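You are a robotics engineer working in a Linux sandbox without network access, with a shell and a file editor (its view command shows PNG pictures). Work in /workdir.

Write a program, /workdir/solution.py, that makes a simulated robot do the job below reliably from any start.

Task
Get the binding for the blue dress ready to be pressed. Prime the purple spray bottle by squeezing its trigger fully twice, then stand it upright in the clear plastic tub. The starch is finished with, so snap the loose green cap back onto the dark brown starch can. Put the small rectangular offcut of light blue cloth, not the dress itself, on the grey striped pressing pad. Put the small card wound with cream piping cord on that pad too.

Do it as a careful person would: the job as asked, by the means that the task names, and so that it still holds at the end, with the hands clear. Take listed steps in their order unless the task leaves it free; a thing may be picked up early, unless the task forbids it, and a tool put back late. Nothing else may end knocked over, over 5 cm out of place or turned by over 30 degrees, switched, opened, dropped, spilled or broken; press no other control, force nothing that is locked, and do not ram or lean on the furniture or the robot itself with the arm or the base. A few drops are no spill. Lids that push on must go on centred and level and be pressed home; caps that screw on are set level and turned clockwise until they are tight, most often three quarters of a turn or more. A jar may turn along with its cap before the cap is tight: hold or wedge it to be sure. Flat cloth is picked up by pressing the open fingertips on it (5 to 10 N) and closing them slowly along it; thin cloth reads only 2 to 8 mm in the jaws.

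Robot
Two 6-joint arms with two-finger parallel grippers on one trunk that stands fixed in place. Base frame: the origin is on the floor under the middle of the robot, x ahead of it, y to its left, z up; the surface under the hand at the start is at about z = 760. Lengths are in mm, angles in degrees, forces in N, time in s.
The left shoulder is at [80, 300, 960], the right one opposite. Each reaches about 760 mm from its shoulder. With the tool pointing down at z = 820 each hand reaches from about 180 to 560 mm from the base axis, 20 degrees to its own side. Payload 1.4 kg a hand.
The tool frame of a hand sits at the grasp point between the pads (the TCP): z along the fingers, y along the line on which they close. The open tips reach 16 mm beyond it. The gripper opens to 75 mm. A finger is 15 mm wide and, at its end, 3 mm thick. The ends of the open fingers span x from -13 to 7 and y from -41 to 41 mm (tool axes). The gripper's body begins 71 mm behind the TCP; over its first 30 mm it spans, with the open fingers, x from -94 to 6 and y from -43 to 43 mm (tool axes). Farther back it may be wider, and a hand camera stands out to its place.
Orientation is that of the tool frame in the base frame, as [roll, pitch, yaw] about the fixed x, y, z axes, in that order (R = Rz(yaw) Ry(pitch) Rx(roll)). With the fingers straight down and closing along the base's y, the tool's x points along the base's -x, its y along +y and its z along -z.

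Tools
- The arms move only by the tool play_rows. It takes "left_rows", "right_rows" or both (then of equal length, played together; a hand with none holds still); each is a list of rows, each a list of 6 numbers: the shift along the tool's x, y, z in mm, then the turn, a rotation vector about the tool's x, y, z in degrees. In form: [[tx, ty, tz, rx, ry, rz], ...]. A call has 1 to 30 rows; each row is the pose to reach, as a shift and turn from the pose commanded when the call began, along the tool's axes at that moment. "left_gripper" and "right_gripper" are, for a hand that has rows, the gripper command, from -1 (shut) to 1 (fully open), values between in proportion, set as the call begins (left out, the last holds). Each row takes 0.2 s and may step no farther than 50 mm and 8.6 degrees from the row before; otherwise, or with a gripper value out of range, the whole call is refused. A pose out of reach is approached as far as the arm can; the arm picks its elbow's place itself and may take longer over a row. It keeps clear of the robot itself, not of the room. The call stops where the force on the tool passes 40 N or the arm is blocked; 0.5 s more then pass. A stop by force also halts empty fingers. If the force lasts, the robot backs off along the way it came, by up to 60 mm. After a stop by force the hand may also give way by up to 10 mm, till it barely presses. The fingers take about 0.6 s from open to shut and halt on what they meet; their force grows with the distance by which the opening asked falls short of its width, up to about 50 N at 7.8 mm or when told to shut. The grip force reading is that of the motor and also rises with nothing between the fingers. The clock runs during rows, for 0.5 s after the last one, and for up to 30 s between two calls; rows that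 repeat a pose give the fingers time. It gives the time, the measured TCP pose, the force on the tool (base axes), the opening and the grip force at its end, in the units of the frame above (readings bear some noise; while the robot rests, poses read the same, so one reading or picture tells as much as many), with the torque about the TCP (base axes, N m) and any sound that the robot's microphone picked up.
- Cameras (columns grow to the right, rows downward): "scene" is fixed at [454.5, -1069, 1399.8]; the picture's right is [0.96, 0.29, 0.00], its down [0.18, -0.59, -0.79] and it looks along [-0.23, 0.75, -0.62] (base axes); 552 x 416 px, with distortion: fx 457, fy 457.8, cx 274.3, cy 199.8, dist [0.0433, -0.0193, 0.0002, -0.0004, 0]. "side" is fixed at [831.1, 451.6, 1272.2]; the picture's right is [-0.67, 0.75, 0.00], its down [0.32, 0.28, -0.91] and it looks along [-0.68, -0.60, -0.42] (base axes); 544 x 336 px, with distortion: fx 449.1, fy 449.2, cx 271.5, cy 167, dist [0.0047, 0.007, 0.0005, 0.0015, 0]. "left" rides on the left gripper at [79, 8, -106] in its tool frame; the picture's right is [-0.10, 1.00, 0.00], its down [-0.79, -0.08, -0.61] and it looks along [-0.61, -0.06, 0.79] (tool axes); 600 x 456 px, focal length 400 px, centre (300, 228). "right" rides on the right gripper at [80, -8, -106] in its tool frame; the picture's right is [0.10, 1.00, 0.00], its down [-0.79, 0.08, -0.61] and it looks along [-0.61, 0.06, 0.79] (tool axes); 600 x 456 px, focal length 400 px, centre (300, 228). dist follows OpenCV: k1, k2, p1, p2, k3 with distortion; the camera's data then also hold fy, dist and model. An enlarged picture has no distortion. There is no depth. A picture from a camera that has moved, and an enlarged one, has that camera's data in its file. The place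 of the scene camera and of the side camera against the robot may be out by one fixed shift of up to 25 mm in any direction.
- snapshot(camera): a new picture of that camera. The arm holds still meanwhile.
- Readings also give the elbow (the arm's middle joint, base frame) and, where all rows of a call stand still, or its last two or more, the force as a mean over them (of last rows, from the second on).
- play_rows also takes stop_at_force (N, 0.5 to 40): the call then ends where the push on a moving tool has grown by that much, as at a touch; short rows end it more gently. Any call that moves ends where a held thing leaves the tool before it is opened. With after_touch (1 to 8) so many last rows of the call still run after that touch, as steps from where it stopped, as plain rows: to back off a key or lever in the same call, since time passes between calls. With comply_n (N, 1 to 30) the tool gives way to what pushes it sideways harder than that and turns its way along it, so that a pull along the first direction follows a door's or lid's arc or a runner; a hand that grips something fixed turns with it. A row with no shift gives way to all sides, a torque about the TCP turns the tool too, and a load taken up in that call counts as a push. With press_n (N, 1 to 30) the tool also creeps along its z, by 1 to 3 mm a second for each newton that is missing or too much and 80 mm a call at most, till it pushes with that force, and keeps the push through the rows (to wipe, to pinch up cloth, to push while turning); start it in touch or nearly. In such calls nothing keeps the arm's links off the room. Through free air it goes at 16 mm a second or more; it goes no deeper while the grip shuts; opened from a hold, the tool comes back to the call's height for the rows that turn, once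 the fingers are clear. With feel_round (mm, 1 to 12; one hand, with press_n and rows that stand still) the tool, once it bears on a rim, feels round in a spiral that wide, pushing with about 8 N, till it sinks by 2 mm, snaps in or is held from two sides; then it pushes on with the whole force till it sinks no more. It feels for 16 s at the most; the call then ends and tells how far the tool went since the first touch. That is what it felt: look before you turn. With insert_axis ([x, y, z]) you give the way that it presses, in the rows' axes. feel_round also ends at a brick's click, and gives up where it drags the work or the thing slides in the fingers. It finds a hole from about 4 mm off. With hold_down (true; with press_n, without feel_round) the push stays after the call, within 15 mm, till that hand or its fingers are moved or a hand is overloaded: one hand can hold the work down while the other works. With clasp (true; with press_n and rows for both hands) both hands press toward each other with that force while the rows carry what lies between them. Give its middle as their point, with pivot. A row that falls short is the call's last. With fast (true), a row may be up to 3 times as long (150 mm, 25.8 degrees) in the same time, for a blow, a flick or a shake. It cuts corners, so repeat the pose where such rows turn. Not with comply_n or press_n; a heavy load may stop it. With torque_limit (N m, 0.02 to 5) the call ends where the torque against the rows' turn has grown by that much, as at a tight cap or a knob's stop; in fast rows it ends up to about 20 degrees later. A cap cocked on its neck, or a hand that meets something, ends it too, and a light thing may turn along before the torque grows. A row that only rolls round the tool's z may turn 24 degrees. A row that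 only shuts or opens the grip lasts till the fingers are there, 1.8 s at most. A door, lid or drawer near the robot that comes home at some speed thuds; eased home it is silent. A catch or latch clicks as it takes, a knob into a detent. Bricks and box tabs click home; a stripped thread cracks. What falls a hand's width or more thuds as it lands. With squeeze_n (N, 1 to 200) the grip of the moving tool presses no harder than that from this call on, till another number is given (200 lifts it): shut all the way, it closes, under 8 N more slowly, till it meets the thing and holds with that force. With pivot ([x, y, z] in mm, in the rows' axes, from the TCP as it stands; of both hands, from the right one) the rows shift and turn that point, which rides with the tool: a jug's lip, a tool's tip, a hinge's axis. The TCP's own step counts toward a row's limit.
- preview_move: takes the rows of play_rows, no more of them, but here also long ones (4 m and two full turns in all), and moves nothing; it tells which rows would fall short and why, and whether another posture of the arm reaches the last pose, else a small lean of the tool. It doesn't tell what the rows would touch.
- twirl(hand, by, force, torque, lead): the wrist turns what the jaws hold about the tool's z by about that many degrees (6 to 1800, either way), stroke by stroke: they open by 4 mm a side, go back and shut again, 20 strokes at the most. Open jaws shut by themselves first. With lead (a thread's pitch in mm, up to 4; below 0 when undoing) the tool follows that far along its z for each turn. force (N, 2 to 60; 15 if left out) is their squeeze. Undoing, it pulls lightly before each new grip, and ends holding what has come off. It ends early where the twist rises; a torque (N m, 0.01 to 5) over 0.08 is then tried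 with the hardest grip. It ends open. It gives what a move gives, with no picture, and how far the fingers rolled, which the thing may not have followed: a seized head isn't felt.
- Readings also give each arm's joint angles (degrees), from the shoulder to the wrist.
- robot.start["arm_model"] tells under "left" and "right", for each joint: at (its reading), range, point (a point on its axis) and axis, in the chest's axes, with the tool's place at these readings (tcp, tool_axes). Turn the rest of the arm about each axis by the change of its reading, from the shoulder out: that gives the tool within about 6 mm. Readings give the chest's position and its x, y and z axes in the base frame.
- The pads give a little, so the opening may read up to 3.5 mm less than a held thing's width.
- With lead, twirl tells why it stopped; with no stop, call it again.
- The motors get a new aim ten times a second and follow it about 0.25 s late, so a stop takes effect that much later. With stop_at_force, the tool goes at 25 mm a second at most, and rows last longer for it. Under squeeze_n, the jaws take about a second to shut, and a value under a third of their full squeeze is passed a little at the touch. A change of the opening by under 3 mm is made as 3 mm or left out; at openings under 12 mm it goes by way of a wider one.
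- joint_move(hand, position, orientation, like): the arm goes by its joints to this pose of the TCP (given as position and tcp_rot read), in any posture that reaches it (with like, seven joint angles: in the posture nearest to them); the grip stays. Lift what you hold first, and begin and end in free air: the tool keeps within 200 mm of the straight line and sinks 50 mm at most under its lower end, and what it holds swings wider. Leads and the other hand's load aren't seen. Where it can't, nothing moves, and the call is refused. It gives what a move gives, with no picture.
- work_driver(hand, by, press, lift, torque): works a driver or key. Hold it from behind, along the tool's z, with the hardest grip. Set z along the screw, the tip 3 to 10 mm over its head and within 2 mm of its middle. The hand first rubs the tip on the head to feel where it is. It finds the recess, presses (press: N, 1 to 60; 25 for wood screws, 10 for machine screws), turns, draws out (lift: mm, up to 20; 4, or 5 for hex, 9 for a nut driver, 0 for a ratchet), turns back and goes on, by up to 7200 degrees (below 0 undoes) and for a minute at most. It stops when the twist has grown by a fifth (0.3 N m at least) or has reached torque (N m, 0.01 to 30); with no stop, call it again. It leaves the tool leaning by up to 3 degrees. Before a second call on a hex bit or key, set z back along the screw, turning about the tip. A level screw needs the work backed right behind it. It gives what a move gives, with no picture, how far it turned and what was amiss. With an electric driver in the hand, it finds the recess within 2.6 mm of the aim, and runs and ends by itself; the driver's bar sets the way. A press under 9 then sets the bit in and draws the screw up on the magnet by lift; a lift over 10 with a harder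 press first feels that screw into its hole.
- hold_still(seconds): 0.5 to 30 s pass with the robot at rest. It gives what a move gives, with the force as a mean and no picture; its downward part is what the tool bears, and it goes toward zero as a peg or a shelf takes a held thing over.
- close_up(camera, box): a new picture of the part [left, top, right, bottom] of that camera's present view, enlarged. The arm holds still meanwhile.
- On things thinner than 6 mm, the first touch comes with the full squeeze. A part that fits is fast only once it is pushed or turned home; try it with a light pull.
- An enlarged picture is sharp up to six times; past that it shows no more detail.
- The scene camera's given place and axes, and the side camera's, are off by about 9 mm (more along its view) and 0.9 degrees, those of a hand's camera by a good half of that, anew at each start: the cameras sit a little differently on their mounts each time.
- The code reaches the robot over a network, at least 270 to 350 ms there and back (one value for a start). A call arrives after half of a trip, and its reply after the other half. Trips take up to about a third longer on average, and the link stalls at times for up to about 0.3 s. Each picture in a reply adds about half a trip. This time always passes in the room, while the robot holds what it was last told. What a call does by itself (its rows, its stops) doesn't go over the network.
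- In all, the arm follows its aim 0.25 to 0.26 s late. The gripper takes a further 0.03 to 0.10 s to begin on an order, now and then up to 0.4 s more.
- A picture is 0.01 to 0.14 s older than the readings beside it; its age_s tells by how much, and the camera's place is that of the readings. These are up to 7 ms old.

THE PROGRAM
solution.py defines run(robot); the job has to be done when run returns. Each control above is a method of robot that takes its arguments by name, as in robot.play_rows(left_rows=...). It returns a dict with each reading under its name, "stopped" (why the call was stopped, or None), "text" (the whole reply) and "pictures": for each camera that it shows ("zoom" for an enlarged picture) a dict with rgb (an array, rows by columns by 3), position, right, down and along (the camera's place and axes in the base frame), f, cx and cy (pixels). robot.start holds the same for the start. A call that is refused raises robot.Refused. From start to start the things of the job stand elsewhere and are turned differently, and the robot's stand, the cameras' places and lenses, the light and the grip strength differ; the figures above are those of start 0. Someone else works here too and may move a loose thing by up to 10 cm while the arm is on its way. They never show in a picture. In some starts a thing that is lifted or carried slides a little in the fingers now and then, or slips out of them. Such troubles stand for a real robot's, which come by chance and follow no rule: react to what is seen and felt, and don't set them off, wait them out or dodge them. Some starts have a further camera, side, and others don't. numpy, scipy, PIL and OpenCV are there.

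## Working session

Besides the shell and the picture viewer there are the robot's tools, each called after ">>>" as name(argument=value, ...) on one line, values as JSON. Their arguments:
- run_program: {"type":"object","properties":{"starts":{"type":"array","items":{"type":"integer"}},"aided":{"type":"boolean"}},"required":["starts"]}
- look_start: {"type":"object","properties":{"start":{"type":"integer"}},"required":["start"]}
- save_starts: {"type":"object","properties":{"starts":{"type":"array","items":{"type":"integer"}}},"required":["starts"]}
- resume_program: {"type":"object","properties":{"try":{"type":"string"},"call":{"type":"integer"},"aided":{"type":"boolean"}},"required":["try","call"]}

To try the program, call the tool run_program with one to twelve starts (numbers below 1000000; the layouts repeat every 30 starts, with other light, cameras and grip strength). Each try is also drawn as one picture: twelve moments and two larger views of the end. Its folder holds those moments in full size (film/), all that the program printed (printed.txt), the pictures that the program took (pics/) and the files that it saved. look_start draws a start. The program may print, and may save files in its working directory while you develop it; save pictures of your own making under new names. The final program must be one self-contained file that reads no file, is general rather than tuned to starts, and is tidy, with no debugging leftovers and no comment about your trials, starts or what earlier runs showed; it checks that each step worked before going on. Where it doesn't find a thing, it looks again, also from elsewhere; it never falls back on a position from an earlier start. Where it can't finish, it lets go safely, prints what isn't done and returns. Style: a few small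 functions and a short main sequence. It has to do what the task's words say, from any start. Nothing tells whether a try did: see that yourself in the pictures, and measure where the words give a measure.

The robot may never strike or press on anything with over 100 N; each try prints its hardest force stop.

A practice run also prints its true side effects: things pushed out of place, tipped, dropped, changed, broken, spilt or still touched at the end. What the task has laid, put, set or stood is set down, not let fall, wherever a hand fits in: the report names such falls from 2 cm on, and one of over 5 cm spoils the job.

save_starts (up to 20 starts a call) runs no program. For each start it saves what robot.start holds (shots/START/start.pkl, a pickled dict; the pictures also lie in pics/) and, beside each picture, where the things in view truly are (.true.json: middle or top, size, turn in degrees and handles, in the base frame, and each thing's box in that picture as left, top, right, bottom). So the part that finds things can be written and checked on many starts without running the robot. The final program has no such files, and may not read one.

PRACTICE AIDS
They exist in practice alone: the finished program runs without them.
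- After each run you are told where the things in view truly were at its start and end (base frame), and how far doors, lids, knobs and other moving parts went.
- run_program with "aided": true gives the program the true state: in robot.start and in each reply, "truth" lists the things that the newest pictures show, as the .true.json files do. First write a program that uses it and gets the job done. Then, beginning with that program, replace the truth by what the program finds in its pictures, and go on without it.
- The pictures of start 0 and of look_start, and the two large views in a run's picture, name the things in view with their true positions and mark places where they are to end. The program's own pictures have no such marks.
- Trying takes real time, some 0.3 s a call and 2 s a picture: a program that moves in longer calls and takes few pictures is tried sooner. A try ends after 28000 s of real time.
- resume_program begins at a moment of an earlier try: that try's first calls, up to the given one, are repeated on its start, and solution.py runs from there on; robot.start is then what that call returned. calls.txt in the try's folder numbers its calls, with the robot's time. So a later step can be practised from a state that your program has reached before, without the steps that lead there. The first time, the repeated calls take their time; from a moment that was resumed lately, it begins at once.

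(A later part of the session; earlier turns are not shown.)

>>> run_program(starts=[210,211,212,213,214,215])

```text
start 210: the program ran to its end; ended at 374 s after 172 calls; force stops 0; side effects: none; picture: runs/030_start210/film.png
truly, at the start (base frame, mm): small spray bottle middle [378.0, -247.0, 861.0], turned 22.0 degrees; small spray bottle trigger middle [350.0, -258.0, 918.0], turned to -0.0 degrees (shut 0.0, open 20.0); notions tub top [453.0, -127.0, 764.0], turned -49.0 degrees; starch can middle [223.0, -211.0, 823.0], turned 21.0 degrees; blue offcut middle [355.0, -501.0, 761.0], its own corners [[251.0, -482.0, 761.0], [372.0, -596.0, 767.0], [451.0, -527.0, 760.0], [330.0, -411.0, 760.0]], 100% lying open; pressing pad top [122.0, -560.0, 781.0], turned -45.0 degrees; card of piping cord middle [250.0, -399.0, 775.0], turned 129.0 degrees; spray button middle [223.0, -211.0, 891.0], slid to -0.0 (shut 0.0, open 2.0); starch can cap middle [304.0, -177.0, 777.0], turned -135.0 degrees; notions tub middle [453.0, -127.0, 785.0], turned -45.0 degrees; pressing pad middle [122.0, -560.0, 772.0], turned -45.0 degrees
truly, at the end (base frame, mm): small spray bottle middle [438.0, -127.0, 865.0], turned -15.0 degrees; small spray bottle trigger middle [409.0, -119.0, 921.0], turned to -0.0 degrees (shut 0.0, open 20.0); notions tub top [453.0, -127.0, 763.0], turned -49.0 degrees; starch can middle [223.0, -211.0, 823.0], turned 21.0 degrees; blue offcut middle [118.0, -617.0, 785.0], its own corners [[131.0, -706.0, 784.0], [153.0, -652.0, 783.0], [70.0, -585.0, 783.0], [50.0, -637.0, 784.0]], 69% lying open; pressing pad top [122.0, -560.0, 781.0], turned -45.0 degrees; card of piping cord middle [221.0, -335.0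, 775.0], turned 128.0 degrees; starch can cap middle [223.0, -211.0, 884.0], turned -101.0 degrees; pressing pad middle [122.0, -560.0, 772.0], turned -45.0 degrees; notions tub middle [453.0, -127.0, 785.0], turned -45.0 degrees
truly, parts that move: small spray bottle trigger turns from 0 (shut) to 20 (open) degrees: -0 at the start, -0 to 20 on the way, -0 at the end; spray button slides from 0 (shut) to 2 (open) mm: -0 at the start, -0 to -0 on the way, -0 at the end; bobbin cover slides from 0 (shut) to 38 (open) mm: 0 at the start, 0 to 0 on the way, 0 at the end; needle slides from 0 (shut) to 29 (open) mm: 2.7 at the start, 2.7 to 2.7 on the way, 2.7 at the end; presser foot slides from 0 (shut) to 10 (open) mm: 6.3 at the start, 6.3 to 6.3 on the way, 6.3 at the end
Trouble: no hand can move the card from where it is.
Trouble: no hand can move the card from where it is.
Trouble: no hand can move the card from where it is.
Trouble: no hand can move the card from where it is.
Trouble: no hand can move the card from where it is.
Not done: putting the card of cord on the pad.

start 211: the program ran to its end; ended at 431 s after 182 calls; force stops 0; side effects: none; picture: runs/030_start211/film.png
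truly, at the start (base frame, mm): small spray bottle middle [435.0, 185.0, 861.0], turned -178.0 degrees; small spray bottle trigger middle [465.0, 186.0, 918.0], turned to -0.0 degrees (shut 0.0, open 20.0); notions tub top [410.0, 280.0, 764.0], turned -4.0 degrees; starch can middle [337.0, 21.0, 823.0], turned 2.0 degrees; blue offcut middle [605.0, -54.0, 761.0], its own corners [[518.0, -114.0, 761.0], [685.0, -109.0, 767.0], [691.0, -4.0, 760.0], [524.0, -7.0, 760.0]], 100% lying open; pressing pad top [483.0, -260.0, 781.0], turned 0.0 degrees; card of piping cord middle [441.0, 55.0, 775.0], turned 168.0 degrees; spray button middle [337.0, 21.0, 891.0], slid to -0.0 (shut 0.0, open 2.0); marker pen middle [350.0, 600.0, 769.0], turned -90.0 degrees; starch can cap middle [340.0, 140.0, 777.0], turned -90.0 degrees; notions tub middle [410.0, 280.0, 785.0], turned 0.0 degrees; pressing pad middle [483.0, -260.0, 772.0], turned 0.0 degrees; purple clip jaw middle [350.0, 798.0, 772.0], turned to -0.0 degrees (shut 0.0, open 32.0)
truly, at the end (base frame, mm): small spray bottle middle [418.0, 276.0, 865.0], turned 179.0 degrees; small spray bottle trigger middle [447.0, 275.0, 921.0], turned to -0.0 degrees (shut 0.0, open 20.0); notions tub top [410.0, 280.0, 763.0], turned -4.0 degrees; starch can middle [337.0, 21.0, 823.0], turned 2.0 degrees; blue offcut middle [521.0, -251.0, 787.0], its own corners [[471.0, -259.0, 789.0], [579.0, -293.0, 782.0], [600.0, -202.0, 780.0], [474.0, -240.0, 782.0]], 73% lying open; pressing pad top [483.0, -260.0, 781.0], turned 0.0 degrees; card of piping cord middle [376.0, -186.0, 794.0], turned 118.0 degrees; starch can cap middle [337.0, 21.0, 884.0], turned -147.0 degrees; notions tub middle [410.0, 280.0, 785.0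], turned 0.0 degrees; pressing pad middle [483.0, -260.0, 772.0], turned 0.0 degrees; marker pen middle [350.0, 600.0, 769.0], turned -90.0 degrees
truly, parts that move: small spray bottle trigger turns from 0 (shut) to 20 (open) degrees: -0 at the start, -0 to 20 on the way, -0 at the end; spray button slides from 0 (shut) to 2 (open) mm: -0 at the start, -0 to -0 on the way, -0 at the end; purple clip jaw turns from 0 (shut) to 32 (open) degrees: -0 at the start, -0 to -0 on the way, -0 at the end; bobbin cover slides from 0 (shut) to 38 (open) mm: 0 at the start, 0 to 0 on the way, 0 at the end; start button slides from 0 (shut) to 2 (open) mm: -0 at the start, -0 to -0 on the way, -0 at the end; middle desk pedestal drawer slides from 0 (shut) to 455 (open) mm: 0 at the start, 0 to 0 on the way, 0 at the end; reverse lever slides from 0 (shut) to 12 (open) mm: -0 at the start, -0 to -0 on the way, -0 at the end; presser foot lever turns from 0 (shut) to 20 (open) degrees: 14 at the start, 14 to 14 on the way, 14 at the end
All done.

start 212: the program ran to its end; ended at 456 s after 209 calls; force stops 0; side effects: none; picture: runs/030_start212/film.png
truly, at the start (base frame, mm): small spray bottle middle [512.0, 42.0, 861.0], turned -124.0 degrees; small spray bottle trigger middle [529.0, 66.0, 918.0], turned to -0.0 degrees (shut 0.0, open 20.0); notions tub top [460.0, 230.0, 764.0], turned -4.0 degrees; starch can middle [398.0, 1.0, 823.0], turned 113.0 degrees; blue offcut middle [655.0, -104.0, 761.0], its own corners [[568.0, -164.0, 761.0], [735.0, -159.0, 767.0], [741.0, -54.0, 760.0], [574.0, -57.0, 760.0]], 100% lying open; pressing pad top [533.0, -310.0, 781.0], turned 0.0 degrees; card of piping cord middle [447.0, -89.0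, 775.0], turned -95.0 degrees; spray button middle [398.0, 1.0, 891.0], slid to -0.0 (shut 0.0, open 2.0); starch can cap middle [390.0, 90.0, 777.0], turned -90.0 degrees; notions tub middle [460.0, 230.0, 785.0], turned 0.0 degrees; pressing pad middle [533.0, -310.0, 772.0], turned 0.0 degrees
truly, at the end (base frame, mm): small spray bottle middle [471.0, 225.0, 865.0], turned 179.0 degrees; small spray bottle trigger middle [500.0, 224.0, 921.0], turned to -0.0 degrees (shut 0.0, open 20.0); notions tub top [460.0, 230.0, 763.0], turned -4.0 degrees; starch can middle [398.0, 1.0, 823.0], turned 114.0 degrees; blue offcut middle [577.0, -295.0, 788.0], its own corners [[499.0, -320.0, 782.0], [628.0, -365.0, 783.0], [665.0, -272.0, 786.0], [534.0, -269.0, 781.0]], 71% lying open; pressing pad top [533.0, -310.0, 781.0], turned 0.0 degrees; card of piping cord middle [461.0, -238.0, 794.0], turned -85.0 degrees; notions tub middle [460.0, 230.0, 785.0], turned 0.0 degrees; starch can cap middle [398.0, 1.0, 884.0], turned -86.0 degrees; marker pen middle [400.0, 550.0, 769.0], turned -90.0 degrees; pressing pad middle [533.0, -310.0, 772.0], turned 0.0 degrees
truly, parts that move: small spray bottle trigger turns from 0 (shut) to 20 (open) degrees: -0 at the start, -0 to 20 on the way, -0 at the end; spray button slides from 0 (shut) to 2 (open) mm: -0 at the start, -0 to -0 on the way, -0 at the end; bobbin cover slides from 0 (shut) to 38 (open) mm: 0 at the start, 0 to 0 on the way, 0 at the end; reverse lever slides from 0 (shut) to 12 (open) mm: -0 at the start, -0 to -0 on the way, -0 at the end; presser foot lever turns from 0 (shut) to 20 (open) degrees: 14 at the start, 14 to 14 on the way, 14 at the end; stitch pattern dial turns from 0 (shut) to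 90 (open) degrees: 0 at the start, 0 to 0 on the way, 0 at the end; stitch length dial turns from 0 (shut) to 180 (open) degrees: 0 at the start, 0 to 0 on the way, 0 at the end
All done.

start 213: the program ran to its end; ended at 421 s after 199 calls; force stops 0; side effects: none; picture: runs/030_start213/film.png
truly, at the start (base frame, mm): small spray bottle middle [395.0, 80.0, 861.0], turned -165.0 degrees; small spray bottle trigger middle [424.0, 88.0, 918.0], turned to -0.0 degrees (shut 0.0, open 20.0); notions tub top [360.0, 230.0, 764.0], turned -4.0 degrees; starch can middle [264.0, -100.0, 823.0], turned -30.0 degrees; blue offcut middle [555.0, -104.0, 761.0], its own corners [[468.0, -164.0, 761.0], [635.0, -159.0, 767.0], [641.0, -54.0, 760.0], [474.0, -57.0, 760.0]], 100% lying open; pressing pad top [433.0, -310.0, 781.0], turned 0.0 degrees; card of piping cord middle [424.0, -101.0, 775.0], turned -110.0 degrees; spray button middle [264.0, -100.0, 891.0], slid to -0.0 (shut 0.0, open 2.0); marker pen middle [300.0, 550.0, 769.0], turned -90.0 degrees; pressing pad middle [433.0, -310.0, 772.0], turned 0.0 degrees; notions tub middle [360.0, 230.0, 785.0], turned 0.0 degrees; starch can cap middle [290.0, 90.0, 777.0], turned -90.0 degrees; sewing pin middle [510.0, 715.0, 761.0], turned 78.0 degrees
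truly, at the end (base frame, mm): small spray bottle middle [368.0, 227.0, 865.0], turned -180.0 degrees; small spray bottle trigger middle [398.0, 227.0, 921.0], turned to -0.0 degrees (shut 0.0, open 20.0); notions tub top [360.0, 230.0, 763.0], turned -4.0 degrees; starch can middle [264.0, -100.0, 823.0], turned -30.0 degrees; blue offcut middle [461.0, -301.0, 790.0], its own corners [[406.0, -306.0, 782.0], [531.0, -339.0, 786.0], [538.0, -255.0, 780.0], [420.0, -296.0, 782.0]], 63% lying open; pressing pad top [433.0, -310.0, 781.0], turned 0.0 degrees; card of piping cord middle [358.0, -235.0, 794.0], turned -110.0 degrees; spray button middle [264.0, -100.0, 891.0], slid to -0.0 (shut 0.0, open 2.0); starch can cap middle [264.0, -100.0, 884.0], turned -75.0 degrees; notions tub middle [360.0, 230.0, 785.0], turned 0.0 degrees; pressing pad middle [433.0, -310.0, 772.0], turned 0.0 degrees; marker pen middle [300.0, 550.0, 769.0], turned -90.0 degrees
truly, parts that move: small spray bottle trigger turns from 0 (shut) to 20 (open) degrees: -0 at the start, -0 to 20 on the way, -0 at the end; spray button slides from 0 (shut) to 2 (open) mm: -0 at the start, -0 to -0 on the way, -0 at the end; stitch pattern dial turns from 0 (shut) to 90 (open) degrees: 0 at the start, 0 to 0 on the way, 0 at the end; stitch length dial turns from 0 (shut) to 180 (open) degrees: 0 at the start, 0 to 0 on the way, 0 at the end
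All done.

start 214: the program ran to its end; ended at 405 s after 193 calls; force stops 0; side effects: none; picture: runs/030_start214/film.png
truly, at the start (base frame, mm): small spray bottle middle [427.0, 38.0, 861.0], turned -36.0 degrees; small spray bottle trigger middle [402.0, 56.0, 918.0], turned to -0.0 degrees (shut 0.0, open 20.0); notions tub top [360.0, 230.0, 764.0], turned -4.0 degrees; starch can middle [262.0, -78.0, 823.0], turned -158.0 degrees; blue offcut middle [555.0, -104.0, 761.0], its own corners [[468.0, -164.0, 761.0], [635.0, -159.0, 767.0], [641.0, -54.0, 760.0], [474.0, -57.0, 760.0]], 100% lying open; pressing pad top [433.0, -310.0, 781.0], turned 0.0 degrees; card of piping cord middle [428.0, -68.0, 775.0], turned 110.0 degrees; spray button middle [262.0, -78.0, 891.0], slid to -0.0 (shut 0.0, open 2.0); starch can cap middle [290.0, 90.0, 777.0], turned -90.0 degrees; notions tub middle [360.0, 230.0, 785.0], turned 0.0 degrees; pressing pad middle [433.0, -310.0, 772.0], turned 0.0 degrees
truly, at the end (base frame, mm): small spray bottle middle [351.0, 224.0, 865.0], turned -1.0 degrees; small spray bottle trigger middle [321.0, 225.0, 921.0], turned to -0.0 degrees (shut 0.0, open 20.0); notions tub top [360.0, 230.0, 763.0], turned -4.0 degrees; starch can middle [262.0, -78.0, 823.0], turned -158.0 degrees; blue offcut middle [470.0, -293.0, 787.0], its own corners [[419.0, -317.0, 782.0], [533.0, -333.0, 782.0], [543.0, -234.0, 780.0], [426.0, -302.0, 782.0]], 66% lying open; pressing pad top [433.0, -310.0, 781.0], turned 0.0 degrees; card of piping cord middle [359.0, -238.0, 794.0], turned 110.0 degrees; starch can cap middle [262.0, -78.0, 884.0], turned -89.0 degrees; notions tub middle [360.0, 230.0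, 785.0], turned 0.0 degrees; pressing pad middle [433.0, -310.0, 772.0], turned 0.0 degrees; marker pen middle [300.0, 550.0, 769.0], turned -90.0 degrees
truly, parts that move: small spray bottle trigger turns from 0 (shut) to 20 (open) degrees: -0 at the start, -0 to 20 on the way, -0 at the end; spray button slides from 0 (shut) to 2 (open) mm: -0 at the start, -0 to -0 on the way, -0 at the end; top desk pedestal drawer slides from 0 (shut) to 455 (open) mm: 0 at the start, 0 to 0 on the way, 0 at the end; bobbin cover slides from 0 (shut) to 38 (open) mm: 0 at the start, 0 to 0 on the way, 0 at the end; reverse lever slides from 0 (shut) to 12 (open) mm: -0 at the start, -0 to -0 on the way, -0 at the end; stitch pattern dial turns from 0 (shut) to 90 (open) degrees: 0 at the start, 0 to 0 on the way, 0 at the end; stitch length dial turns from 0 (shut) to 180 (open) degrees: 0 at the start, 0 to 0 on the way, 0 at the end; middle desk pedestal drawer slides from 0 (shut) to 455 (open) mm: 0 at the start, 0 to 0 on the way, 0 at the end
All done.

start 215: the program ran to its end; ended at 428 s after 195 calls; force stops 0; side effects: none; picture: runs/030_start215/film.png
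truly, at the start (base frame, mm): small spray bottle middle [496.0, 36.0, 861.0], turned -109.0 degrees; small spray bottle trigger middle [506.0, 64.0, 918.0], turned to -0.0 degrees (shut 0.0, open 20.0); notions tub top [410.0, 180.0, 764.0], turned -4.0 degrees; starch can middle [333.0, -41.0, 823.0], turned 111.0 degrees; blue offcut middle [605.0, -154.0, 761.0], its own corners [[518.0, -214.0, 761.0], [685.0, -209.0, 767.0], [691.0, -104.0, 760.0], [524.0, -107.0, 760.0]], 100% lying open; pressing pad top [483.0, -360.0, 781.0], turned 0.0 degrees; card of piping cord middle [482.0, -161.0, 775.0], turned -10.0 degrees; spray button middle [333.0, -41.0, 891.0], slid to -0.0 (shut 0.0, open 2.0); marker pen middle [350.0, 500.0, 769.0], turned -90.0 degrees; starch can cap middle [340.0, 40.0, 777.0], turned -90.0 degrees; purple clip jaw middle [350.0, 698.0, 772.0], turned to -0.0 degrees (shut 0.0, open 32.0); pressing pad middle [483.0, -360.0, 772.0], turned 0.0 degrees; fabric clip middle [350.0, 697.0, 764.0], turned -90.0 degrees; notions tub middle [410.0, 180.0, 785.0], turned 0.0 degrees
truly, at the end (base frame, mm): small spray bottle middle [422.0, 174.0, 865.0], turned 179.0 degrees; small spray bottle trigger middle [452.0, 173.0, 921.0], turned to -0.0 degrees (shut 0.0, open 20.0); notions tub top [410.0, 180.0, 763.0], turned -4.0 degrees; starch can middle [335.0, -41.0, 823.0], turned 111.0 degrees; blue offcut middle [509.0, -347.0, 788.0], its own corners [[453.0, -362.0, 782.0], [581.0, -389.0, 791.0], [579.0, -290.0, 780.0], [465.0, -341.0, 781.0]], 69% lying open; pressing pad top [483.0, -360.0, 781.0], turned 0.0 degrees; card of piping cord middle [410.0, -285.0, 794.0], turned -10.0 degrees; spray button middle [335.0, -41.0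, 891.0], slid to -0.0 (shut 0.0, open 2.0); starch can cap middle [335.0, -41.0, 884.0], turned -90.0 degrees; notions tub middle [410.0, 180.0, 785.0], turned 0.0 degrees; marker pen middle [350.0, 500.0, 769.0], turned -90.0 degrees; pressing pad middle [483.0, -360.0, 772.0], turned 0.0 degrees
truly, parts that move: small spray bottle trigger turns from 0 (shut) to 20 (open) degrees: -0 at the start, -0 to 20 on the way, -0 at the end; spray button slides from 0 (shut) to 2 (open) mm: -0 at the start, -0 to -0 on the way, -0 at the end; purple clip jaw turns from 0 (shut) to 32 (open) degrees: -0 at the start, -0 to -0 on the way, -0 at the end; bobbin cover slides from 0 (shut) to 38 (open) mm: 0 at the start, 0 to 0 on the way, 0 at the end
All done.
```

```bash
cd /workdir; ls runs/029_start204 runs/029_start204/film; head -c 2500 runs/029_start204/calls.txt; echo; grep -c -i -E "thud" runs/029_*/calls.txt; grep -c -i -E "click|snap[s ]" runs/029_*/calls.txt
```

```text
runs/029_start204:
calls.txt
film
film.png
pics
printed.txt
solution.py

runs/029_start204/film:
00_0s.png
01_19s.png
02_49s.png
03_97s.png
04_123s.png
05_152s.png
06_193s.png
07_230s.png
08_296s.png
09_352s.png
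10_447s.png
11_513s.png
1 1.0 s joint_move
2 3.5 s play_rows
3 4.6 s joint_move
4 7.1 s play_rows
5 7.4 s snapshot
6 13.4 s play_rows
7 18.4 s play_rows
8 18.7 s snapshot
9 23.7 s play_rows
10 24.1 s snapshot
11 28.3 s play_rows
12 28.6 s snapshot
13 32.1 s play_rows
14 32.4 s snapshot
15 36.6 s play_rows
16 37.0 s snapshot
17 43.0 s play_rows
18 45.5 s play_rows
19 49.1 s play_rows
20 49.5 s snapshot
21 53.2 s play_rows
22 53.6 s snapshot
23 59.2 s play_rows
24 59.6 s snapshot
25 63.6 s play_rows
26 63.9 s snapshot
27 67.9 s play_rows
28 68.2 s snapshot
29 71.3 s play_rows
30 71.8 s snapshot
31 96.8 s play_rows
32 99.9 s play_rows
33 101.6 s play_rows
34 102.0 s snapshot
35 104.0 s play_rows
36 106.7 s play_rows
37 107.0 s snapshot
38 108.6 s play_rows
39 110.9 s play_rows
40 115.4 s play_rows
41 115.7 s snapshot
42 117.8 s play_rows
43 119.0 s play_rows
44 120.3 s play_rows
45 120.6 s snapshot
46 123.0 s play_rows
47 124.5 s play_rows
48 125.9 s play_rows
49 128.4 s play_rows
50 128.8 s snapshot
51 134.8 s play_rows
52 136.2 s play_rows
53 136.6 s snapshot
54 138.6 s play_rows
55 141.2 s play_rows
56 141.6 s snapshot
57 143.2 s play_rows
58 144.5 s play_rows
59 145.8 s play_rows
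60 148.2 s play_rows
61 149.7 s play_rows
62 150.0 s snapshot
63 151.7 s play_rows
64 153.9 s play_rows
65 155.4 s play_rows
66 155.8 s snapshot
67 157.4 s play_rows
68 158.7 s play_rows
69 159.9 s play_rows
70 162.2 s play_rows
71 163.5 s play_rows
72 165.3 s play_rows
73 168.1 s play_rows
74 168.4 s snapshot
75 174.4 s play_rows
76 176.7 s play_rows
77 177.1 s snapshot
78 181.0 s play_rows
79 181.4 s snapshot
80 184.2 s play_rows
81 184.5 s snapshot
82 193.2 s play_rows
83 195.3 s play_rows
84 195.7 s snapshot
85 197.7 s play_rows
86 200.3 s play_rows
87 200.7 s snapshot
88 202.3 s play_rows
89 203.6 s play_rows
90 205.8 s play_rows
91 212.4 s play_rows
92 212.7 s snapshot
93 213.7 s snapshot
94 218.1 s play_rows
95 218.5 s snapshot
96 220.6 s play_rows
97 221.0 s snapshot
98 225.7 s play_rows
99 227.3 s play_rows
100 228.6 s play_rows
101 229.8 s play_rows
102 230.2 s snapshot
103 234.3 s play_rows
104 235.8 s play_rows
105 237.4 s play_rows
106 239.9 s play_rows
107 244.4 s play_rows
108 249.9 s play_rows
109 250.2 s snapshot
110 253.2 s play_rows
111 253.6 s snapshot
112 266.6 s play_rows
113 271.0 s play_rows
114 272.7 s play_rows
115 273.1 s snapshot
116 275.0 s play_rows
117 277.6 s play_rows
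118 278.0 s snapshot
119 279.4 s play_rows
120 280.7 s play_rows
121 282.0 s play_rows
122 284.6 s play_
runs/029_start198/calls.txt:0
runs/029_start199/calls.txt:0
runs/029_start200/calls.txt:0
runs/029_start201/calls.txt:0
runs/029_start202/calls.txt:0
runs/029_start203/calls.txt:0
runs/029_start204/calls.txt:0
runs/029_start205/calls.txt:0
runs/029_start206/calls.txt:0
runs/029_start207/calls.txt:0
runs/029_start208/calls.txt:0
runs/029_start209/calls.txt:0
runs/029_start198/calls.txt:53
runs/029_start199/calls.txt:48
runs/029_start200/calls.txt:53
runs/029_start201/calls.txt:53
runs/029_start202/calls.txt:53
runs/029_start203/calls.txt:53
runs/029_start204/calls.txt:60
runs/029_start205/calls.txt:53
runs/029_start206/calls.txt:53
runs/029_start207/calls.txt:52
runs/029_start208/calls.txt:56
runs/029_start209/calls.txt:53
```

View /workdir/runs/030_start210/film.png

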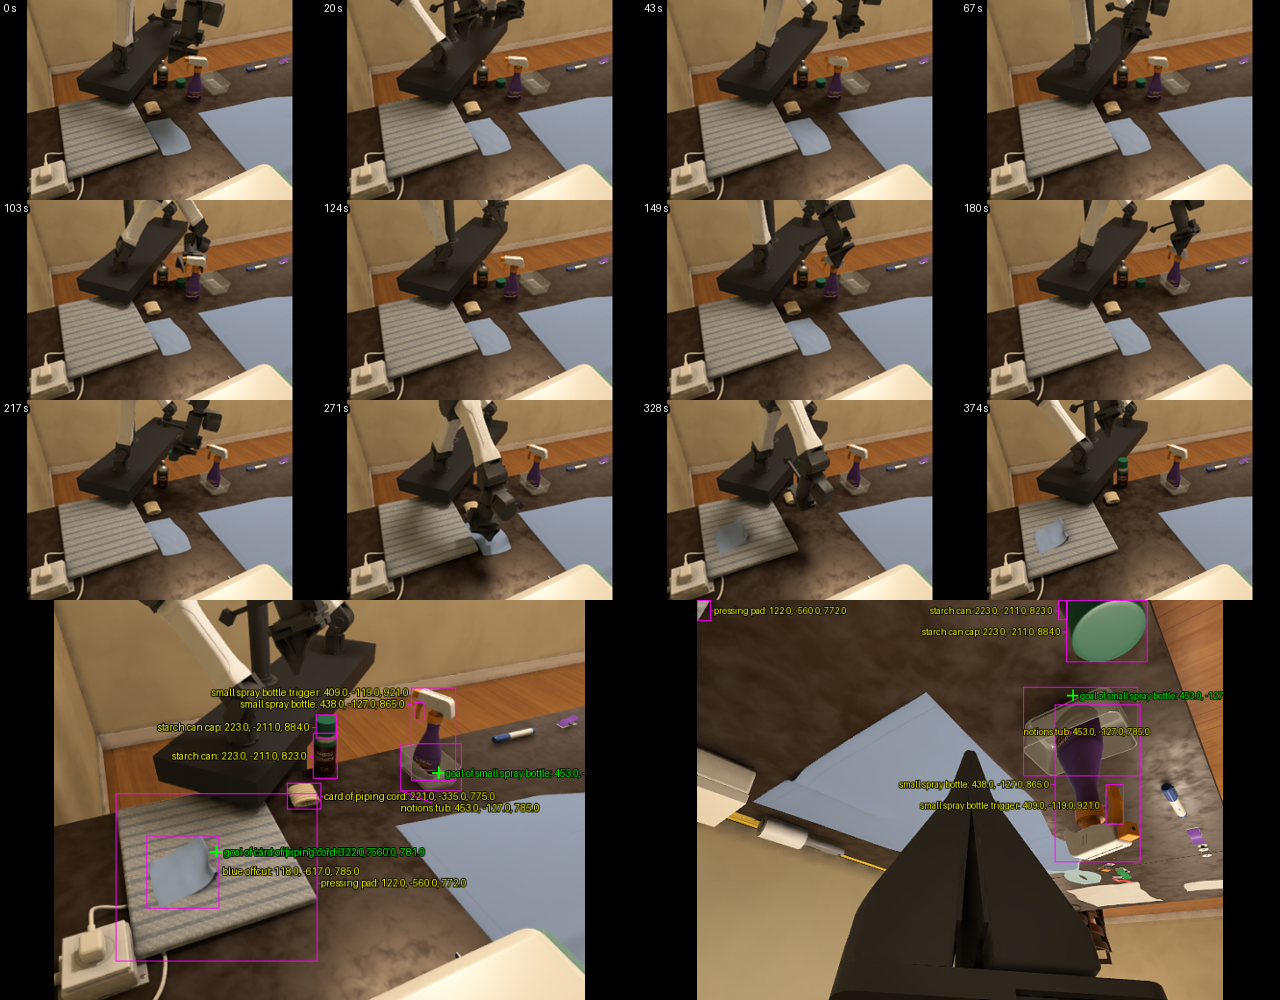

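```bash
cd /workdir; tail -n 75 runs/030_start210/calls.txt | tr '\n' ';'; ls runs/030_start210/pics | tail -n 40 | tr '\n' ' '; ls dev/src; wc -l dev/src/*; cat dev/mk.py; ls dev | tail -n +81
```

```text
98 209.9 s play_rows;99 212.1 s play_rows;100 217.2 s play_rows;101 217.5 s snapshot;102 218.0 s snapshot;103 219.6 s play_rows;104 219.9 s snapshot;105 222.2 s play_rows;106 222.5 s snapshot;107 224.8 s play_rows;108 225.1 s snapshot;109 227.9 s play_rows;110 228.2 s snapshot;111 229.8 s play_rows;112 230.9 s play_rows;113 232.9 s play_rows;114 234.3 s play_rows;115 235.7 s play_rows;116 237.1 s play_rows;117 238.5 s play_rows;118 239.9 s play_rows;119 241.3 s play_rows;120 242.7 s play_rows;121 245.1 s play_rows;122 250.1 s play_rows;123 253.1 s play_rows;124 253.3 s snapshot;125 256.6 s play_rows;126 256.9 s snapshot;127 266.7 s play_rows;128 268.1 s play_rows;129 268.4 s snapshot;130 270.8 s play_rows;131 272.6 s play_rows;132 274.0 s play_rows;133 276.9 s play_rows;134 278.1 s play_rows;135 279.5 s play_rows;136 283.9 s play_rows;137 290.7 s play_rows;138 294.7 s play_rows;139 299.5 s play_rows;140 301.5 s play_rows;141 303.9 s play_rows;142 307.7 s play_rows;143 311.3 s play_rows;144 311.6 s snapshot;145 318.7 s play_rows;146 320.0 s play_rows;147 320.3 s snapshot;148 327.7 s play_rows;149 329.3 s play_rows;150 329.6 s snapshot;151 335.6 s play_rows;152 340.2 s play_rows;153 340.5 s snapshot;154 343.8 s play_rows;155 344.1 s snapshot;156 346.9 s play_rows;157 347.1 s snapshot;158 349.8 s play_rows;159 350.1 s snapshot;160 352.7 s play_rows;161 352.9 s snapshot;162 355.6 s play_rows;163 355.9 s snapshot;164 358.3 s play_rows;165 358.6 s snapshot;166 361.2 s play_rows;167 361.5 s snapshot;168 364.3 s play_rows;169 364.6 s snapshot;170 367.3 s play_rows;171 367.5 s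 snapshot;172 373.4 s play_rows;129_right.json 129_right.png 131_right.json 131_right.png 133_right.json 133_right.png 135_right.json 135_right.png 151_right.json 151_right.png 154_right.json 154_right.png 157_right.json 157_right.png 175_right.json 175_right.png 178_right.json 178_right.png 182_right.json 182_right.png 185_right.json 185_right.png 187_right.json 187_right.png 190_right.json 190_right.png 192_right.json 192_right.png 194_right.json 194_right.png 196_right.json 196_right.png 198_right.json 198_right.png 200_right.json 200_right.png 202_right.json 202_right.png 205_right.json 205_right.png 10_geom.py
20_shapes.py
30_kin.py
40_arm.py
50_plan.py
60_view.py
70_calib.py
75_find.py
78_look.py
80_handle.py
90_bottle.py
92_cap.py
94_pad.py
99_main.py
   90 dev/src/10_geom.py
   97 dev/src/20_shapes.py
   93 dev/src/30_kin.py
  180 dev/src/40_arm.py
  127 dev/src/50_plan.py
  108 dev/src/60_view.py
   71 dev/src/70_calib.py
  212 dev/src/75_find.py
  103 dev/src/78_look.py
  238 dev/src/80_handle.py
   93 dev/src/90_bottle.py
   57 dev/src/92_cap.py
   99 dev/src/94_pad.py
   83 dev/src/99_main.py
 1651 total
import sys,glob,pickle,numpy as np
src=''.join(open(f).read() for f in sorted(glob.glob('/workdir/dev/src/*.py')))
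args=[a for a in sys.argv[1:] if a!='cache']
if args:
    C={}
    if 'cache' in sys.argv:
        for f in sorted(glob.glob('/workdir/runs/*/survey.pkl')):
            if f.split('/')[-2][:3]>'014': C.update(pickle.load(open(f,'rb')))
    src+='\nCAL='+repr(C)+'\n'+''.join(open('/workdir/dev/'+f).read() for f in args)
open('/workdir/solution.py','w').write(src.rstrip()+'\n'); compile(src,'s','exec')
t5.py
top.py
true_cams.pkl
true_mounts.pkl
u1.py
u2.py
u3.py
u4.py
u5.py
u6.py
unused.py
v1.py
v2.py
v3.py
v4.py
v5.py
v6.py
v7.py
x_aid.py
x_dbg.py
x_sq.py
x_survey.py
x_t.py
```

```bash
cd /workdir/dev/src; cat 10_geom.py 20_shapes.py 30_kin.py 40_arm.py
```

```text
"""Get the binding ready to be pressed: prime and stow the spray bottle, cap the starch can,
and put the offcut and the card of cord on the pressing pad.

Lengths are in mm, angles in degrees, poses are 4 x 4 matrices in the base frame.
"""
import contextlib
import itertools
import math
from collections import namedtuple

import cv2
import numpy as np
from scipy.optimize import least_squares
from scipy.spatial import ConvexHull
from scipy.spatial.distance import cdist
from scipy.spatial.transform import Rotation

TABLE = 760.0
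UP = np.array([0.0, 0.0, 1.0])


class Trouble(Exception):
    """A step did not work out; the text says why."""


class Blocked(Trouble):
    """There is no room for a hand round a thing."""


# ---------------------------------------------------------------- geometry

def turn(axis, angle):
    c, s = math.cos(math.radians(angle)), math.sin(math.radians(angle))
    i, j = {"x": (1, 2), "y": (2, 0), "z": (0, 1)}[axis]
    pose = np.eye(4)
    pose[i, i], pose[i, j], pose[j, i], pose[j, j] = c, -s, s, c
    return pose


def shift(x=0.0, y=0.0, z=0.0):
    pose = np.eye(4)
    pose[:3, 3] = x, y, z
    return pose


def from_row(row):
    pose = shift(*row[:3])
    pose[:3, :3] = cv2.Rodrigues(np.radians(np.asarray(row[3:], float)))[0]
    return pose


def to_row(pose):
    return np.r_[pose[:3, 3], Rotation.from_matrix(pose[:3, :3]).as_rotvec(degrees=True)]


def inverse(pose):
    return np.linalg.inv(pose)


def apply(pose, points):
    return np.asarray(points, float) @ pose[:3, :3].T + pose[:3, 3]


def place(pose):
    return pose[:3, 3]


def heading(vector):
    return math.degrees(math.atan2(vector[1], vector[0]))


def upright(pose):
    return shift(*place(pose)) @ turn("z", heading(pose[:, 0]))


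def length(vector):
    return np.linalg.norm(vector, axis=-1)


def wrap(angle, period=360):
    return (angle + period / 2) % period - period / 2


def between(start, end, step=12.0, angle=4.0):
    """Poses along the straight way from start to end, the end included."""
    row = to_row(inverse(start) @ end)
    count = max(1, math.ceil(max(length(row[:3]) / step, length(row[3:]) / angle)))
    return [start @ from_row(row * k / count) for k in range(1, count + 1)]


# ---------------------------------------------------------------- shapes of the things

def rings(*levels):
    """Points on level ellipses, each given as (height, radius) or (height, radius x, radius y)."""
    a = np.linspace(0, 2 * np.pi, 20, endpoint=False)
    return np.vstack([np.c_[r[0] * np.cos(a), r[-1] * np.sin(a), z + 0 * a] for z, *r in levels])


def slab(outline, width, radius=1.0):
    """Points on an outline in x and z that is given a width in y and then padded all round by the radius."""
    ways = np.array([way for way in itertools.product((-1, 0, 1), repeat=3) if any(way)])
    return np.vstack([(x, side * width / 2, z) + radius * way / length(way)
                      for x, z in outline for side in (-1, 1) for way in ways if way[1] * side >= 0])


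def box(xs, ys, zs):
    return np.array(list(itertools.product(xs, ys, zs)), float)


def rounded(z, half_x, half_y, radius):
    """Points on a level rectangle with round corners."""
    a = np.radians([corner + k for corner in (0, 90, 180, 270) for k in (1, 30, 60, 89)])
    return np.c_[np.sign(np.cos(a)) * (half_x - radius) + radius * np.cos(a),
                 np.sign(np.sin(a)) * (half_y - radius) + radius * np.sin(a), z + 0 * a]


def spheres(points, radius):
    points = np.atleast_2d(points)
    return np.c_[points, np.full(len(points), float(radius))]


class Part:
    """A convex piece of one colour."""

    def __init__(self, colour, points):
        hull = ConvexHull(points)
        self.colour, self.points = colour, points[hull.vertices]
        self.planes = np.unique(hull.equations.round(4), axis=0)
        self.low, self.high = points.min(0), points.max(0)

    def gap(self, balls):
        """The least distance to these spheres; below zero where they cut into the part."""
        points, radii = balls[:, :3], balls[:, 3]
        rough = length(np.maximum(0, np.maximum(self.low - points, points - self.high))) - radii
        near = rough < 40
        if not near.any():
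            return 40.0
        exact = (points[near] @ self.planes[:, :3].T + self.planes[:, 3]).max(1) - radii[near]
        return float(np.where(rough[near] > -radii[near], np.maximum(exact, rough[near]), exact).min())

    def entry(self, eye, points):
        """At what share of the way from the eye to each point a line of sight enters the part; infinite if never."""
        outside = self.planes[:, :3] @ eye + self.planes[:, 3] + 0.3
        nearing = (eye - points) @ self.planes[:, :3].T + 1e-9
        enter = np.where(nearing > 0, outside / nearing, 0).max(1)
        leave = np.where(nearing < 0, outside / nearing, np.inf).min(1)
        return np.where(enter < leave, enter, np.inf)


# Each thing's origin is the middle of its foot. The bottle's nozzle points along its -x.
SHAPES = {
    "bottle": [Part("purple", rings((0, 28.4, 20.9), (5, 32.2, 23.8), (58, 32.2, 23.8), (75, 27.2, 20.8), (116, 13.4))),
               Part("purple", rings((116, 13.4), (140, 13.4))),
               Part("orange", rings((140, 16.2), (158, 16.2))),
               Part("orange", rings((158, 10.6), (169, 10.6))),
               Part("white", slab([(-41, 182.4), (-41, 199.4), (22, 196.8), (19.4, 168.6), (-8, 172.5)], 18.8, 2.4)),
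               Part("white", slab([(22, 196.8), (30.2, 189), (37, 163.7), (35, 160.6), (19.4, 168.6)], 18.8, 2.4)),
               Part("orange", box((-57, -43), (-7.6, 7.6), (184, 199))),
               Part("orange", slab([(-40, 176), (-31.5, 176), (-40, 152), (-45.5, 152)], 11.7)),
               Part("orange", slab([(-45.5, 152), (-40, 152), (-39, 134.2), (-42.5, 134.2)], 11.7))],
    "can": [Part("brown", rings((0, 25.7), (82, 25.7))),
            Part("green", rings((82, 25.7), (96.5, 25.7))),
            Part(None, rings((96.5, 25.7), (107.5, 20))),
            Part("bright", rings((108, 20.5), (113, 7))),
            Part(None, rings((113, 7), (125, 5))),
            Part("bright", rings((125, 5.5), (136, 5.5)))],
    "cap": [Part("green", rings((0, 22.5), (34, 22.5)))],
    "card": [Part("cream", np.vstack([box((-35, 35), (-24, 24), (14, 16)), box((-29, 29), (-30, 30), (11, 19)),
                                      box((-29, 29), (-20, 20), (3, 27)), box((-29, 29), (-7, 7), (0, 30))]))],
    "tub": [Part("pale", np.vstack([rounded(0, 58, 38, 10), rounded(50, 65, 45, 13)]))],
    "pad": [Part("pale", box((-180, 180), (-145, 145), (0, 21)))],
}
OUTLINES = {name: Part(None, box(*zip(np.min([p.low for p in parts], 0), np.max([p.high for p in parts], 0))))
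            for name, parts in SHAPES.items()}
SKINS = {name: spheres(np.vstack([(p.points + np.roll(p.points, k, 0)) / 2 for p in parts for k in (0, 20)]), 0)
         for name, parts in SHAPES.items()}
PAD_HEIGHT, TUB_FLOOR, CAP_SEAT = 21.0, 4.0, 106.0
ROUND = ("can", "cap")
SAG_ROOM = {"bottle": 22, "cap": 15, "card": 0}  # kept free below a carried thing, as it may sink in the fingers
WEIGHTS = {"bottle": 3.0, "cap": 0.1, "card": 0.3}
CROSSBAR = Part(None, box((-60, 185), (-425, 425), (835, 895)))


def middle(name, pose):
    return apply(pose, (0, 0, OUTLINES[name].high[2] / 2))


# ---------------------------------------------------------------- the arms' build

FINGERS_DOWN = np.diag([-1.0, 1.0, -1.0, 1.0])
JOINT_LOW = np.array([-120, -60, -64, -178, -88, -118.0])
JOINT_HIGH = np.array([120, 118, 85, -2, 88, 118.0])
JOINT_AXES = ("z", "y", "y", "y", "x", "z")
JOINT_SIGNS = (1, 1, 1, 1, -1, -1)
LINKS = ((20, 0, 0), (0, 0, 264), (245, 0, 60), (0, 0, -74), (0, 0, 0), (-44, 0, -166.3))
PARKED = np.array([0, -42, 24, -10, 0, 0.0])
FRICTION_LAG = np.array([0.25, 0.55, 0.35, 0.45, 0.35, 0.3])
STIFFNESS = np.array([80, 80, 80, 10, 10, 10]) * 1000 * math.pi / 180  # N mm per degree
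BACKLASH = np.array([0.15, 0, 0, 0, 0.07, 0.06])
FULL_OPENING = 75.0
ON_TIPS = shift(-7, 0, -15.5)  # the tool, seen from the lowest edge of its fingertips
# A finger's sections: tool z, how far it extends towards -x, and its thickness.
FINGER = np.array([(15.5, -4.5, 2.5), (0, -18, 6), (-16, -32, 10), (-39, -56, 19), (-50, -76, 25),
                   (-56, -94, 28), (-72, -94, 28)])


def link_frames(base, joints):
    """The frame after each joint, and last the tool's."""
    frames, frame = [], shift(*base)
    for axis, sign, angle, link in zip(JOINT_AXES, JOINT_SIGNS, joints, LINKS):
        frames.append(frame @ turn(axis, sign * angle))
        frame = frames[-1] @ shift(*link)
    return frames + [frame @ FINGERS_DOWN]


def solve_joints(base, tool, stretch=False):
    """The elbow-up joint angles for a tool pose, or None beyond the arm's length."""
    wrist = tool @ FINGERS_DOWN @ shift(44, 0, 166.3)
    x, y, z = place(wrist) - base
    swing = heading((x, y))
    m = turn("z", -swing) @ wrist
    pitch = math.atan2(m[0, 2], m[2, 2])
    out, up = math.hypot(x, y) - 20 + 74 * math.sin(pitch), z + 74 * math.cos(pitch)
    span, upper, fore = math.hypot(out, up), 264.0, math.hypot(245, 60)
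    if not (stretch or 60 < span < upper + fore):
        return None
    span = min(span, upper + fore - 1e-6)
    shoulder = math.atan2(out, up) - math.acos((upper ** 2 + span ** 2 - fore ** 2) / (2 * upper * span))
    forearm = math.atan2(out - upper * math.sin(shoulder), up - upper * math.cos(shoulder)) - math.atan2(245, 60)
    return np.r_[swing, np.degrees([shoulder, forearm - shoulder, pitch - forearm,
                                    math.asin(np.clip(m[1, 2], -1, 1)), -math.atan2(m[1, 0], m[1, 1])])]


def freedom(joints):
    """How far the nearest joint is from the end of its range."""
    return min((joints - JOINT_LOW).min(), (JOINT_HIGH - joints).min())


def sag(joints):
    """How far the arm's weight bends the joints beyond their readings."""
    slants = np.radians([0, joints[1], 0, joints[1:4].sum(), joints[4], 0])
    return np.array([0, 0.35, 0, -0.6, -0.25, 0]) * np.sin(slants)


def finger_spheres():
    found = []
    for z in (15, 11, 7, 3, -1, -6, -11, -17, -24, -32, -41, -51, -62):
        back, thick = (np.interp(-z, -FINGER[:, 0], FINGER[:, k]) for k in (1, 2))
        r = thick / 2
        found += [(x, r, z, r) for x in np.linspace(7 - r, back + 1.3 * r, 2 + int((7 - back) / (4 + r)))]
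    return np.array(found)


FINGER_SPHERES = finger_spheres()
PALM_SPHERES = np.vstack([spheres(box((-83, -57, -31, -5), (-33, -11, 11, 33), (-80,)), 14),
                          spheres(box((-44,), (0,), (-105, -130, -160, -185)), 32), spheres((-82, 0, -100), 18)])
CAMERA_SPHERES = np.vstack([spheres(box(range(0, 80, 15), (0,), (-125,)), 12),
                            spheres(box((88,), (-8, 8), (-122,)), 18)])
CROSSBAR_SPHERES = spheres(box(range(-35, 170, 28), range(-400, 401, 25), (870,)), 25)


def hand_spheres(opening):
    """Spheres (x, y, z, radius) that fill the hand, in the tool frame."""
    finger = FINGER_SPHERES + (0, opening / 2, 0, 0)
    return np.vstack([finger, finger * (1, -1, 1, 1), PALM_SPHERES, CAMERA_SPHERES])


def moved(pose, balls):
    return np.c_[apply(pose, balls[:, :3]), balls[:, 3]]


def sphere_gap(these, those):
    return float((cdist(these[:, :3], those[:, :3]) - these[:, None, 3] - those[:, 3]).min())


def pointing(yaw, tilt, roll=0.0):
    """Fingers down, tilted away from the camera's side towards the heading yaw."""
    return turn("z", yaw) @ turn("y", -tilt) @ turn("x", roll) @ FINGERS_DOWN


# ---------------------------------------------------------------- moving an arm

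class Arm:
    """One arm. Joint angles are those that the motors read; poses are where the hand truly is."""

    def __init__(self, robot, name):
        self.robot, self.name = robot, name
        self.side = 1 if name == "left" else -1
        self.base = np.array([60.0, 300.0 * self.side, 960.0])
        self.footing, self.offsets, self.slack = np.eye(4), np.zeros(6), np.zeros(6)
        at, m = robot.start["arm_model"][name]["at"], -self.side
        self.motors = np.array([m * at[0], at[1], at[3] - 90, at[4] - 90, m * (at[5] - 90), m * at[6]])
        self.sounds = ""
        self.take_in(robot.start)
        self.command = self.read_pose(self.motors)
        self.command_known = False
        self.given_mount = inverse(self.command) @ camera_pose(robot.start["pictures"][name])
        self.mount, self.cast = self.given_mount, np.float32([-0.05, 0.1, 5.1])
        self.load, self.grasp, self.hold, self.origin, self.held_at = None, None, None, None, 0.0
        self.lift, self.bearing = 0.0, np.zeros(3)  # the upward force that the hand exerts, and where on the tool
        self.bulks = {}

    def reading(self, what):
        return np.array(self.reply[f"{self.name}_{what}"], float)

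    def read_pose(self, joints):
        return link_frames(self.base, joints)[-1]

    def frames(self, joints):
        return self.footing @ link_frames(self.base, joints + self.offsets + sag(joints))

    def take_in(self, reply):
        """Note a reply's readings, and on which side of its backlash each joint now stands."""
        self.reply, before = reply, self.motors
        pose = shift(*self.reading("position"))
        pose[:3, :3] = Rotation.from_euler("xyz", self.reading("tcp_rot"), degrees=True).as_matrix()
        self.motors = solve_joints(self.base, pose, stretch=True)
        self.slack = np.clip(self.slack + before - self.motors, -BACKLASH, BACKLASH)
        self.joints = self.motors + self.slack
        self.sounds += reply.get("heard") or ""
        return not reply.get("stopped")

    @property
    def tool(self):
        return self.frames(self.joints)[-1]

    @property
    def opening(self):
        return float(self.reading("grip_width"))

    @property
    def emptied(self):
        """Whether the load has left the fingers."""
        return self.opening < self.held_at / 2 or "left the tool" in (self.reply["stopped"] or "")

    def listen(self):
        """What was heard during this arm's moves since this was last asked."""
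        sounds, self.sounds = self.sounds, ""
        return sounds

    def reach(self, tool, spare=3.0):
        """The joint angles for this pose, or None if it leaves a joint less than spare to its end."""
        joints = solve_joints(self.base, inverse(self.footing) @ tool)
        if joints is None:
            return None
        joints = joints - self.offsets - sag(joints - self.offsets)
        return joints if freedom(joints) >= spare else None

    def reach_all(self, tools, spare=3.0):
        path = []
        for tool in tools:
            path.append(self.reach(tool, spare))
            if path[-1] is None or np.abs(path[-1] - path[max(0, len(path) - 2)]).max() > 45:
                return None
        return path

    def body(self, joints, opening):
        """Spheres that fill the hand, the wrist, and the links up to the wrist."""
        f = self.frames(joints)
        shoulder, elbow, wrist = (place(frame) for frame in f[1:4])
        links = np.vstack([spheres([self.base - 45 * UP, shoulder], 48),
                           spheres(np.linspace(shoulder, elbow, 7), 38),
                           spheres(np.linspace(apply(f[2], (0, 0, 50)), apply(f[2], (195, 0, 60)), 6), 38)])
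        motors = spheres([wrist, apply(f[3], (68, 0, -70))], 44)
        return moved(f[-1], hand_spheres(opening)), motors, links

    def bulk(self, parked):
        """A few spheres that cover the whole arm, parked or as it stands."""
        key = "parked" if parked else self.reply["clock"]
        if key not in self.bulks:
            hand, motors, links = self.body(PARKED if parked else self.joints, FULL_OPENING)
            tips = hand[[0, len(FINGER_SPHERES)]] + (0, 0, 0, 20)
            self.bulks[key] = np.vstack([hand[hand[:, 3] > 9], tips, motors, links])
        return self.bulks[key]

    def aim(self, joints):
        """The pose to command so that the soft joints exert the hand's force at these angles."""
        frames = self.frames(joints)
        point = apply(frames[-1], self.bearing)
        levers = [sign * frame[:3, "xyz".index(axis)] @ np.cross(point - place(frame), UP)
                  for frame, axis, sign in zip(frames, JOINT_AXES, JOINT_SIGNS)]
        bent = joints + self.lift * np.array(levers) / STIFFNESS
        return self.read_pose(bent.clip(JOINT_LOW + 0.5, JOINT_HIGH - 0.5))

    def play(self, poses, **options):
        """Command these poses, one a row and more where a step is too long; False if stopped."""
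        poses = [pose for a, b in zip([self.command] + poses, poses) for pose in between(a, b, 48, 8.2)]
        return all(self.call(poses[k:k + 30], options) for k in range(0, len(poses), 30))

    def call(self, commands, options):
        rows = [to_row(inverse(self.command) @ pose).round(3).tolist() for pose in commands]
        if not self.take_in(self.robot.play_rows(**{f"{self.name}_rows": rows}, **options)):
            line = [p for a, b in zip([self.command] + commands, commands) for p in between(a, b, 0.5)]
            commands = [min(line, key=lambda pose: length(place(pose) - self.reading("position")))]
            self.command_known = False
        self.command = commands[-1]
        return not self.reply["stopped"]

    def resync(self):
        """In free air, command the present pose outright, so that rows start from a known one."""
        if self.command_known:
            return
        q, m = self.motors, -self.side
        pose = self.read_pose(q)
        try:
            reply = self.robot.joint_move(
                hand=self.name, position=place(pose).tolist(),
                orientation=Rotation.from_matrix(pose[:3, :3]).as_euler("xyz", degrees=True).tolist(),
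                like=[float(a) for a in (m * q[0], q[1], 0, q[2] + 90, q[3] + 90, m * q[4] + 90, m * q[5])])
            self.command, self.command_known = pose, self.take_in(reply)
        except self.robot.Refused:
            pass

    def follow(self, path, speed=200.0, **options):
        """Go through these joint angles, leading each joint by its friction; False if stopped."""
        path = np.array([self.joints] + list(path))
        poses = [self.read_pose(q) for q in path]
        steps = np.array([to_row(inverse(a) @ b) for a, b in zip(poses, poses[1:])])
        way = np.r_[0, np.cumsum(np.maximum(length(steps[:, :3]), 6 * length(steps[:, 3:])) + 1e-6)]
        count = math.ceil(way[-1] / (0.2 * speed)) + 2
        pace = np.minimum(1, np.minimum(np.arange(count) + 1, count - np.arange(count)) / 3)
        marks = np.r_[0, np.cumsum(pace)] / pace.sum() * way[-1]
        commands = []
        for mark in marks[1:]:
            q, behind = (np.array([np.interp(s, way, angles) for angles in path.T]) for s in (mark, mark - 8))
            commands.append(self.aim(q + FRICTION_LAG * np.tanh((q - behind) / 0.15)))
        return self.play(commands, **options)

    def slide(self, tool, speed=80.0, **options):
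        """Go straight to this pose."""
        path = self.reach_all(between(self.tool, tool), spare=-1)
        if path is None:
            raise Trouble("the arm does not reach that far")
        return self.follow(path, speed, **options)

    def settle(self, tool, within=1.5, point=(0, 0, 0)):
        """Nudge the joints through their friction until that point of the tool is in its place."""
        goal, extra = self.reach(tool, spare=-1), np.zeros(6)
        if goal is None:
            raise Trouble("the arm does not reach that far")
        for _ in range(5):
            miss = goal - self.joints
            if length(apply(self.tool, point) - apply(tool, point)) < within and np.abs(miss).max() < 0.8:
                return
            self.play([self.aim(goal + 0.5 * FRICTION_LAG * np.tanh(miss / 0.1) + extra)] * 2)
            extra += 0.8 * (goal - self.joints)

    def press(self, force, joints=None):
        """Come to press down with this force, staying at these joint angles or else at the present ones."""
        commands = []
        for self.lift in np.linspace(self.lift, -force, 4)[1:]:
            commands.append(self.aim(self.joints if joints is None else joints))
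        return self.play(commands)

    def set_grip(self, opening, squeeze=200):
        """Move the fingers and return the opening at which they stop."""
        self.play([self.command] * 2, squeeze_n=squeeze, **{f"{self.name}_gripper": 2 * opening / FULL_OPENING - 1})
        return self.opening
```

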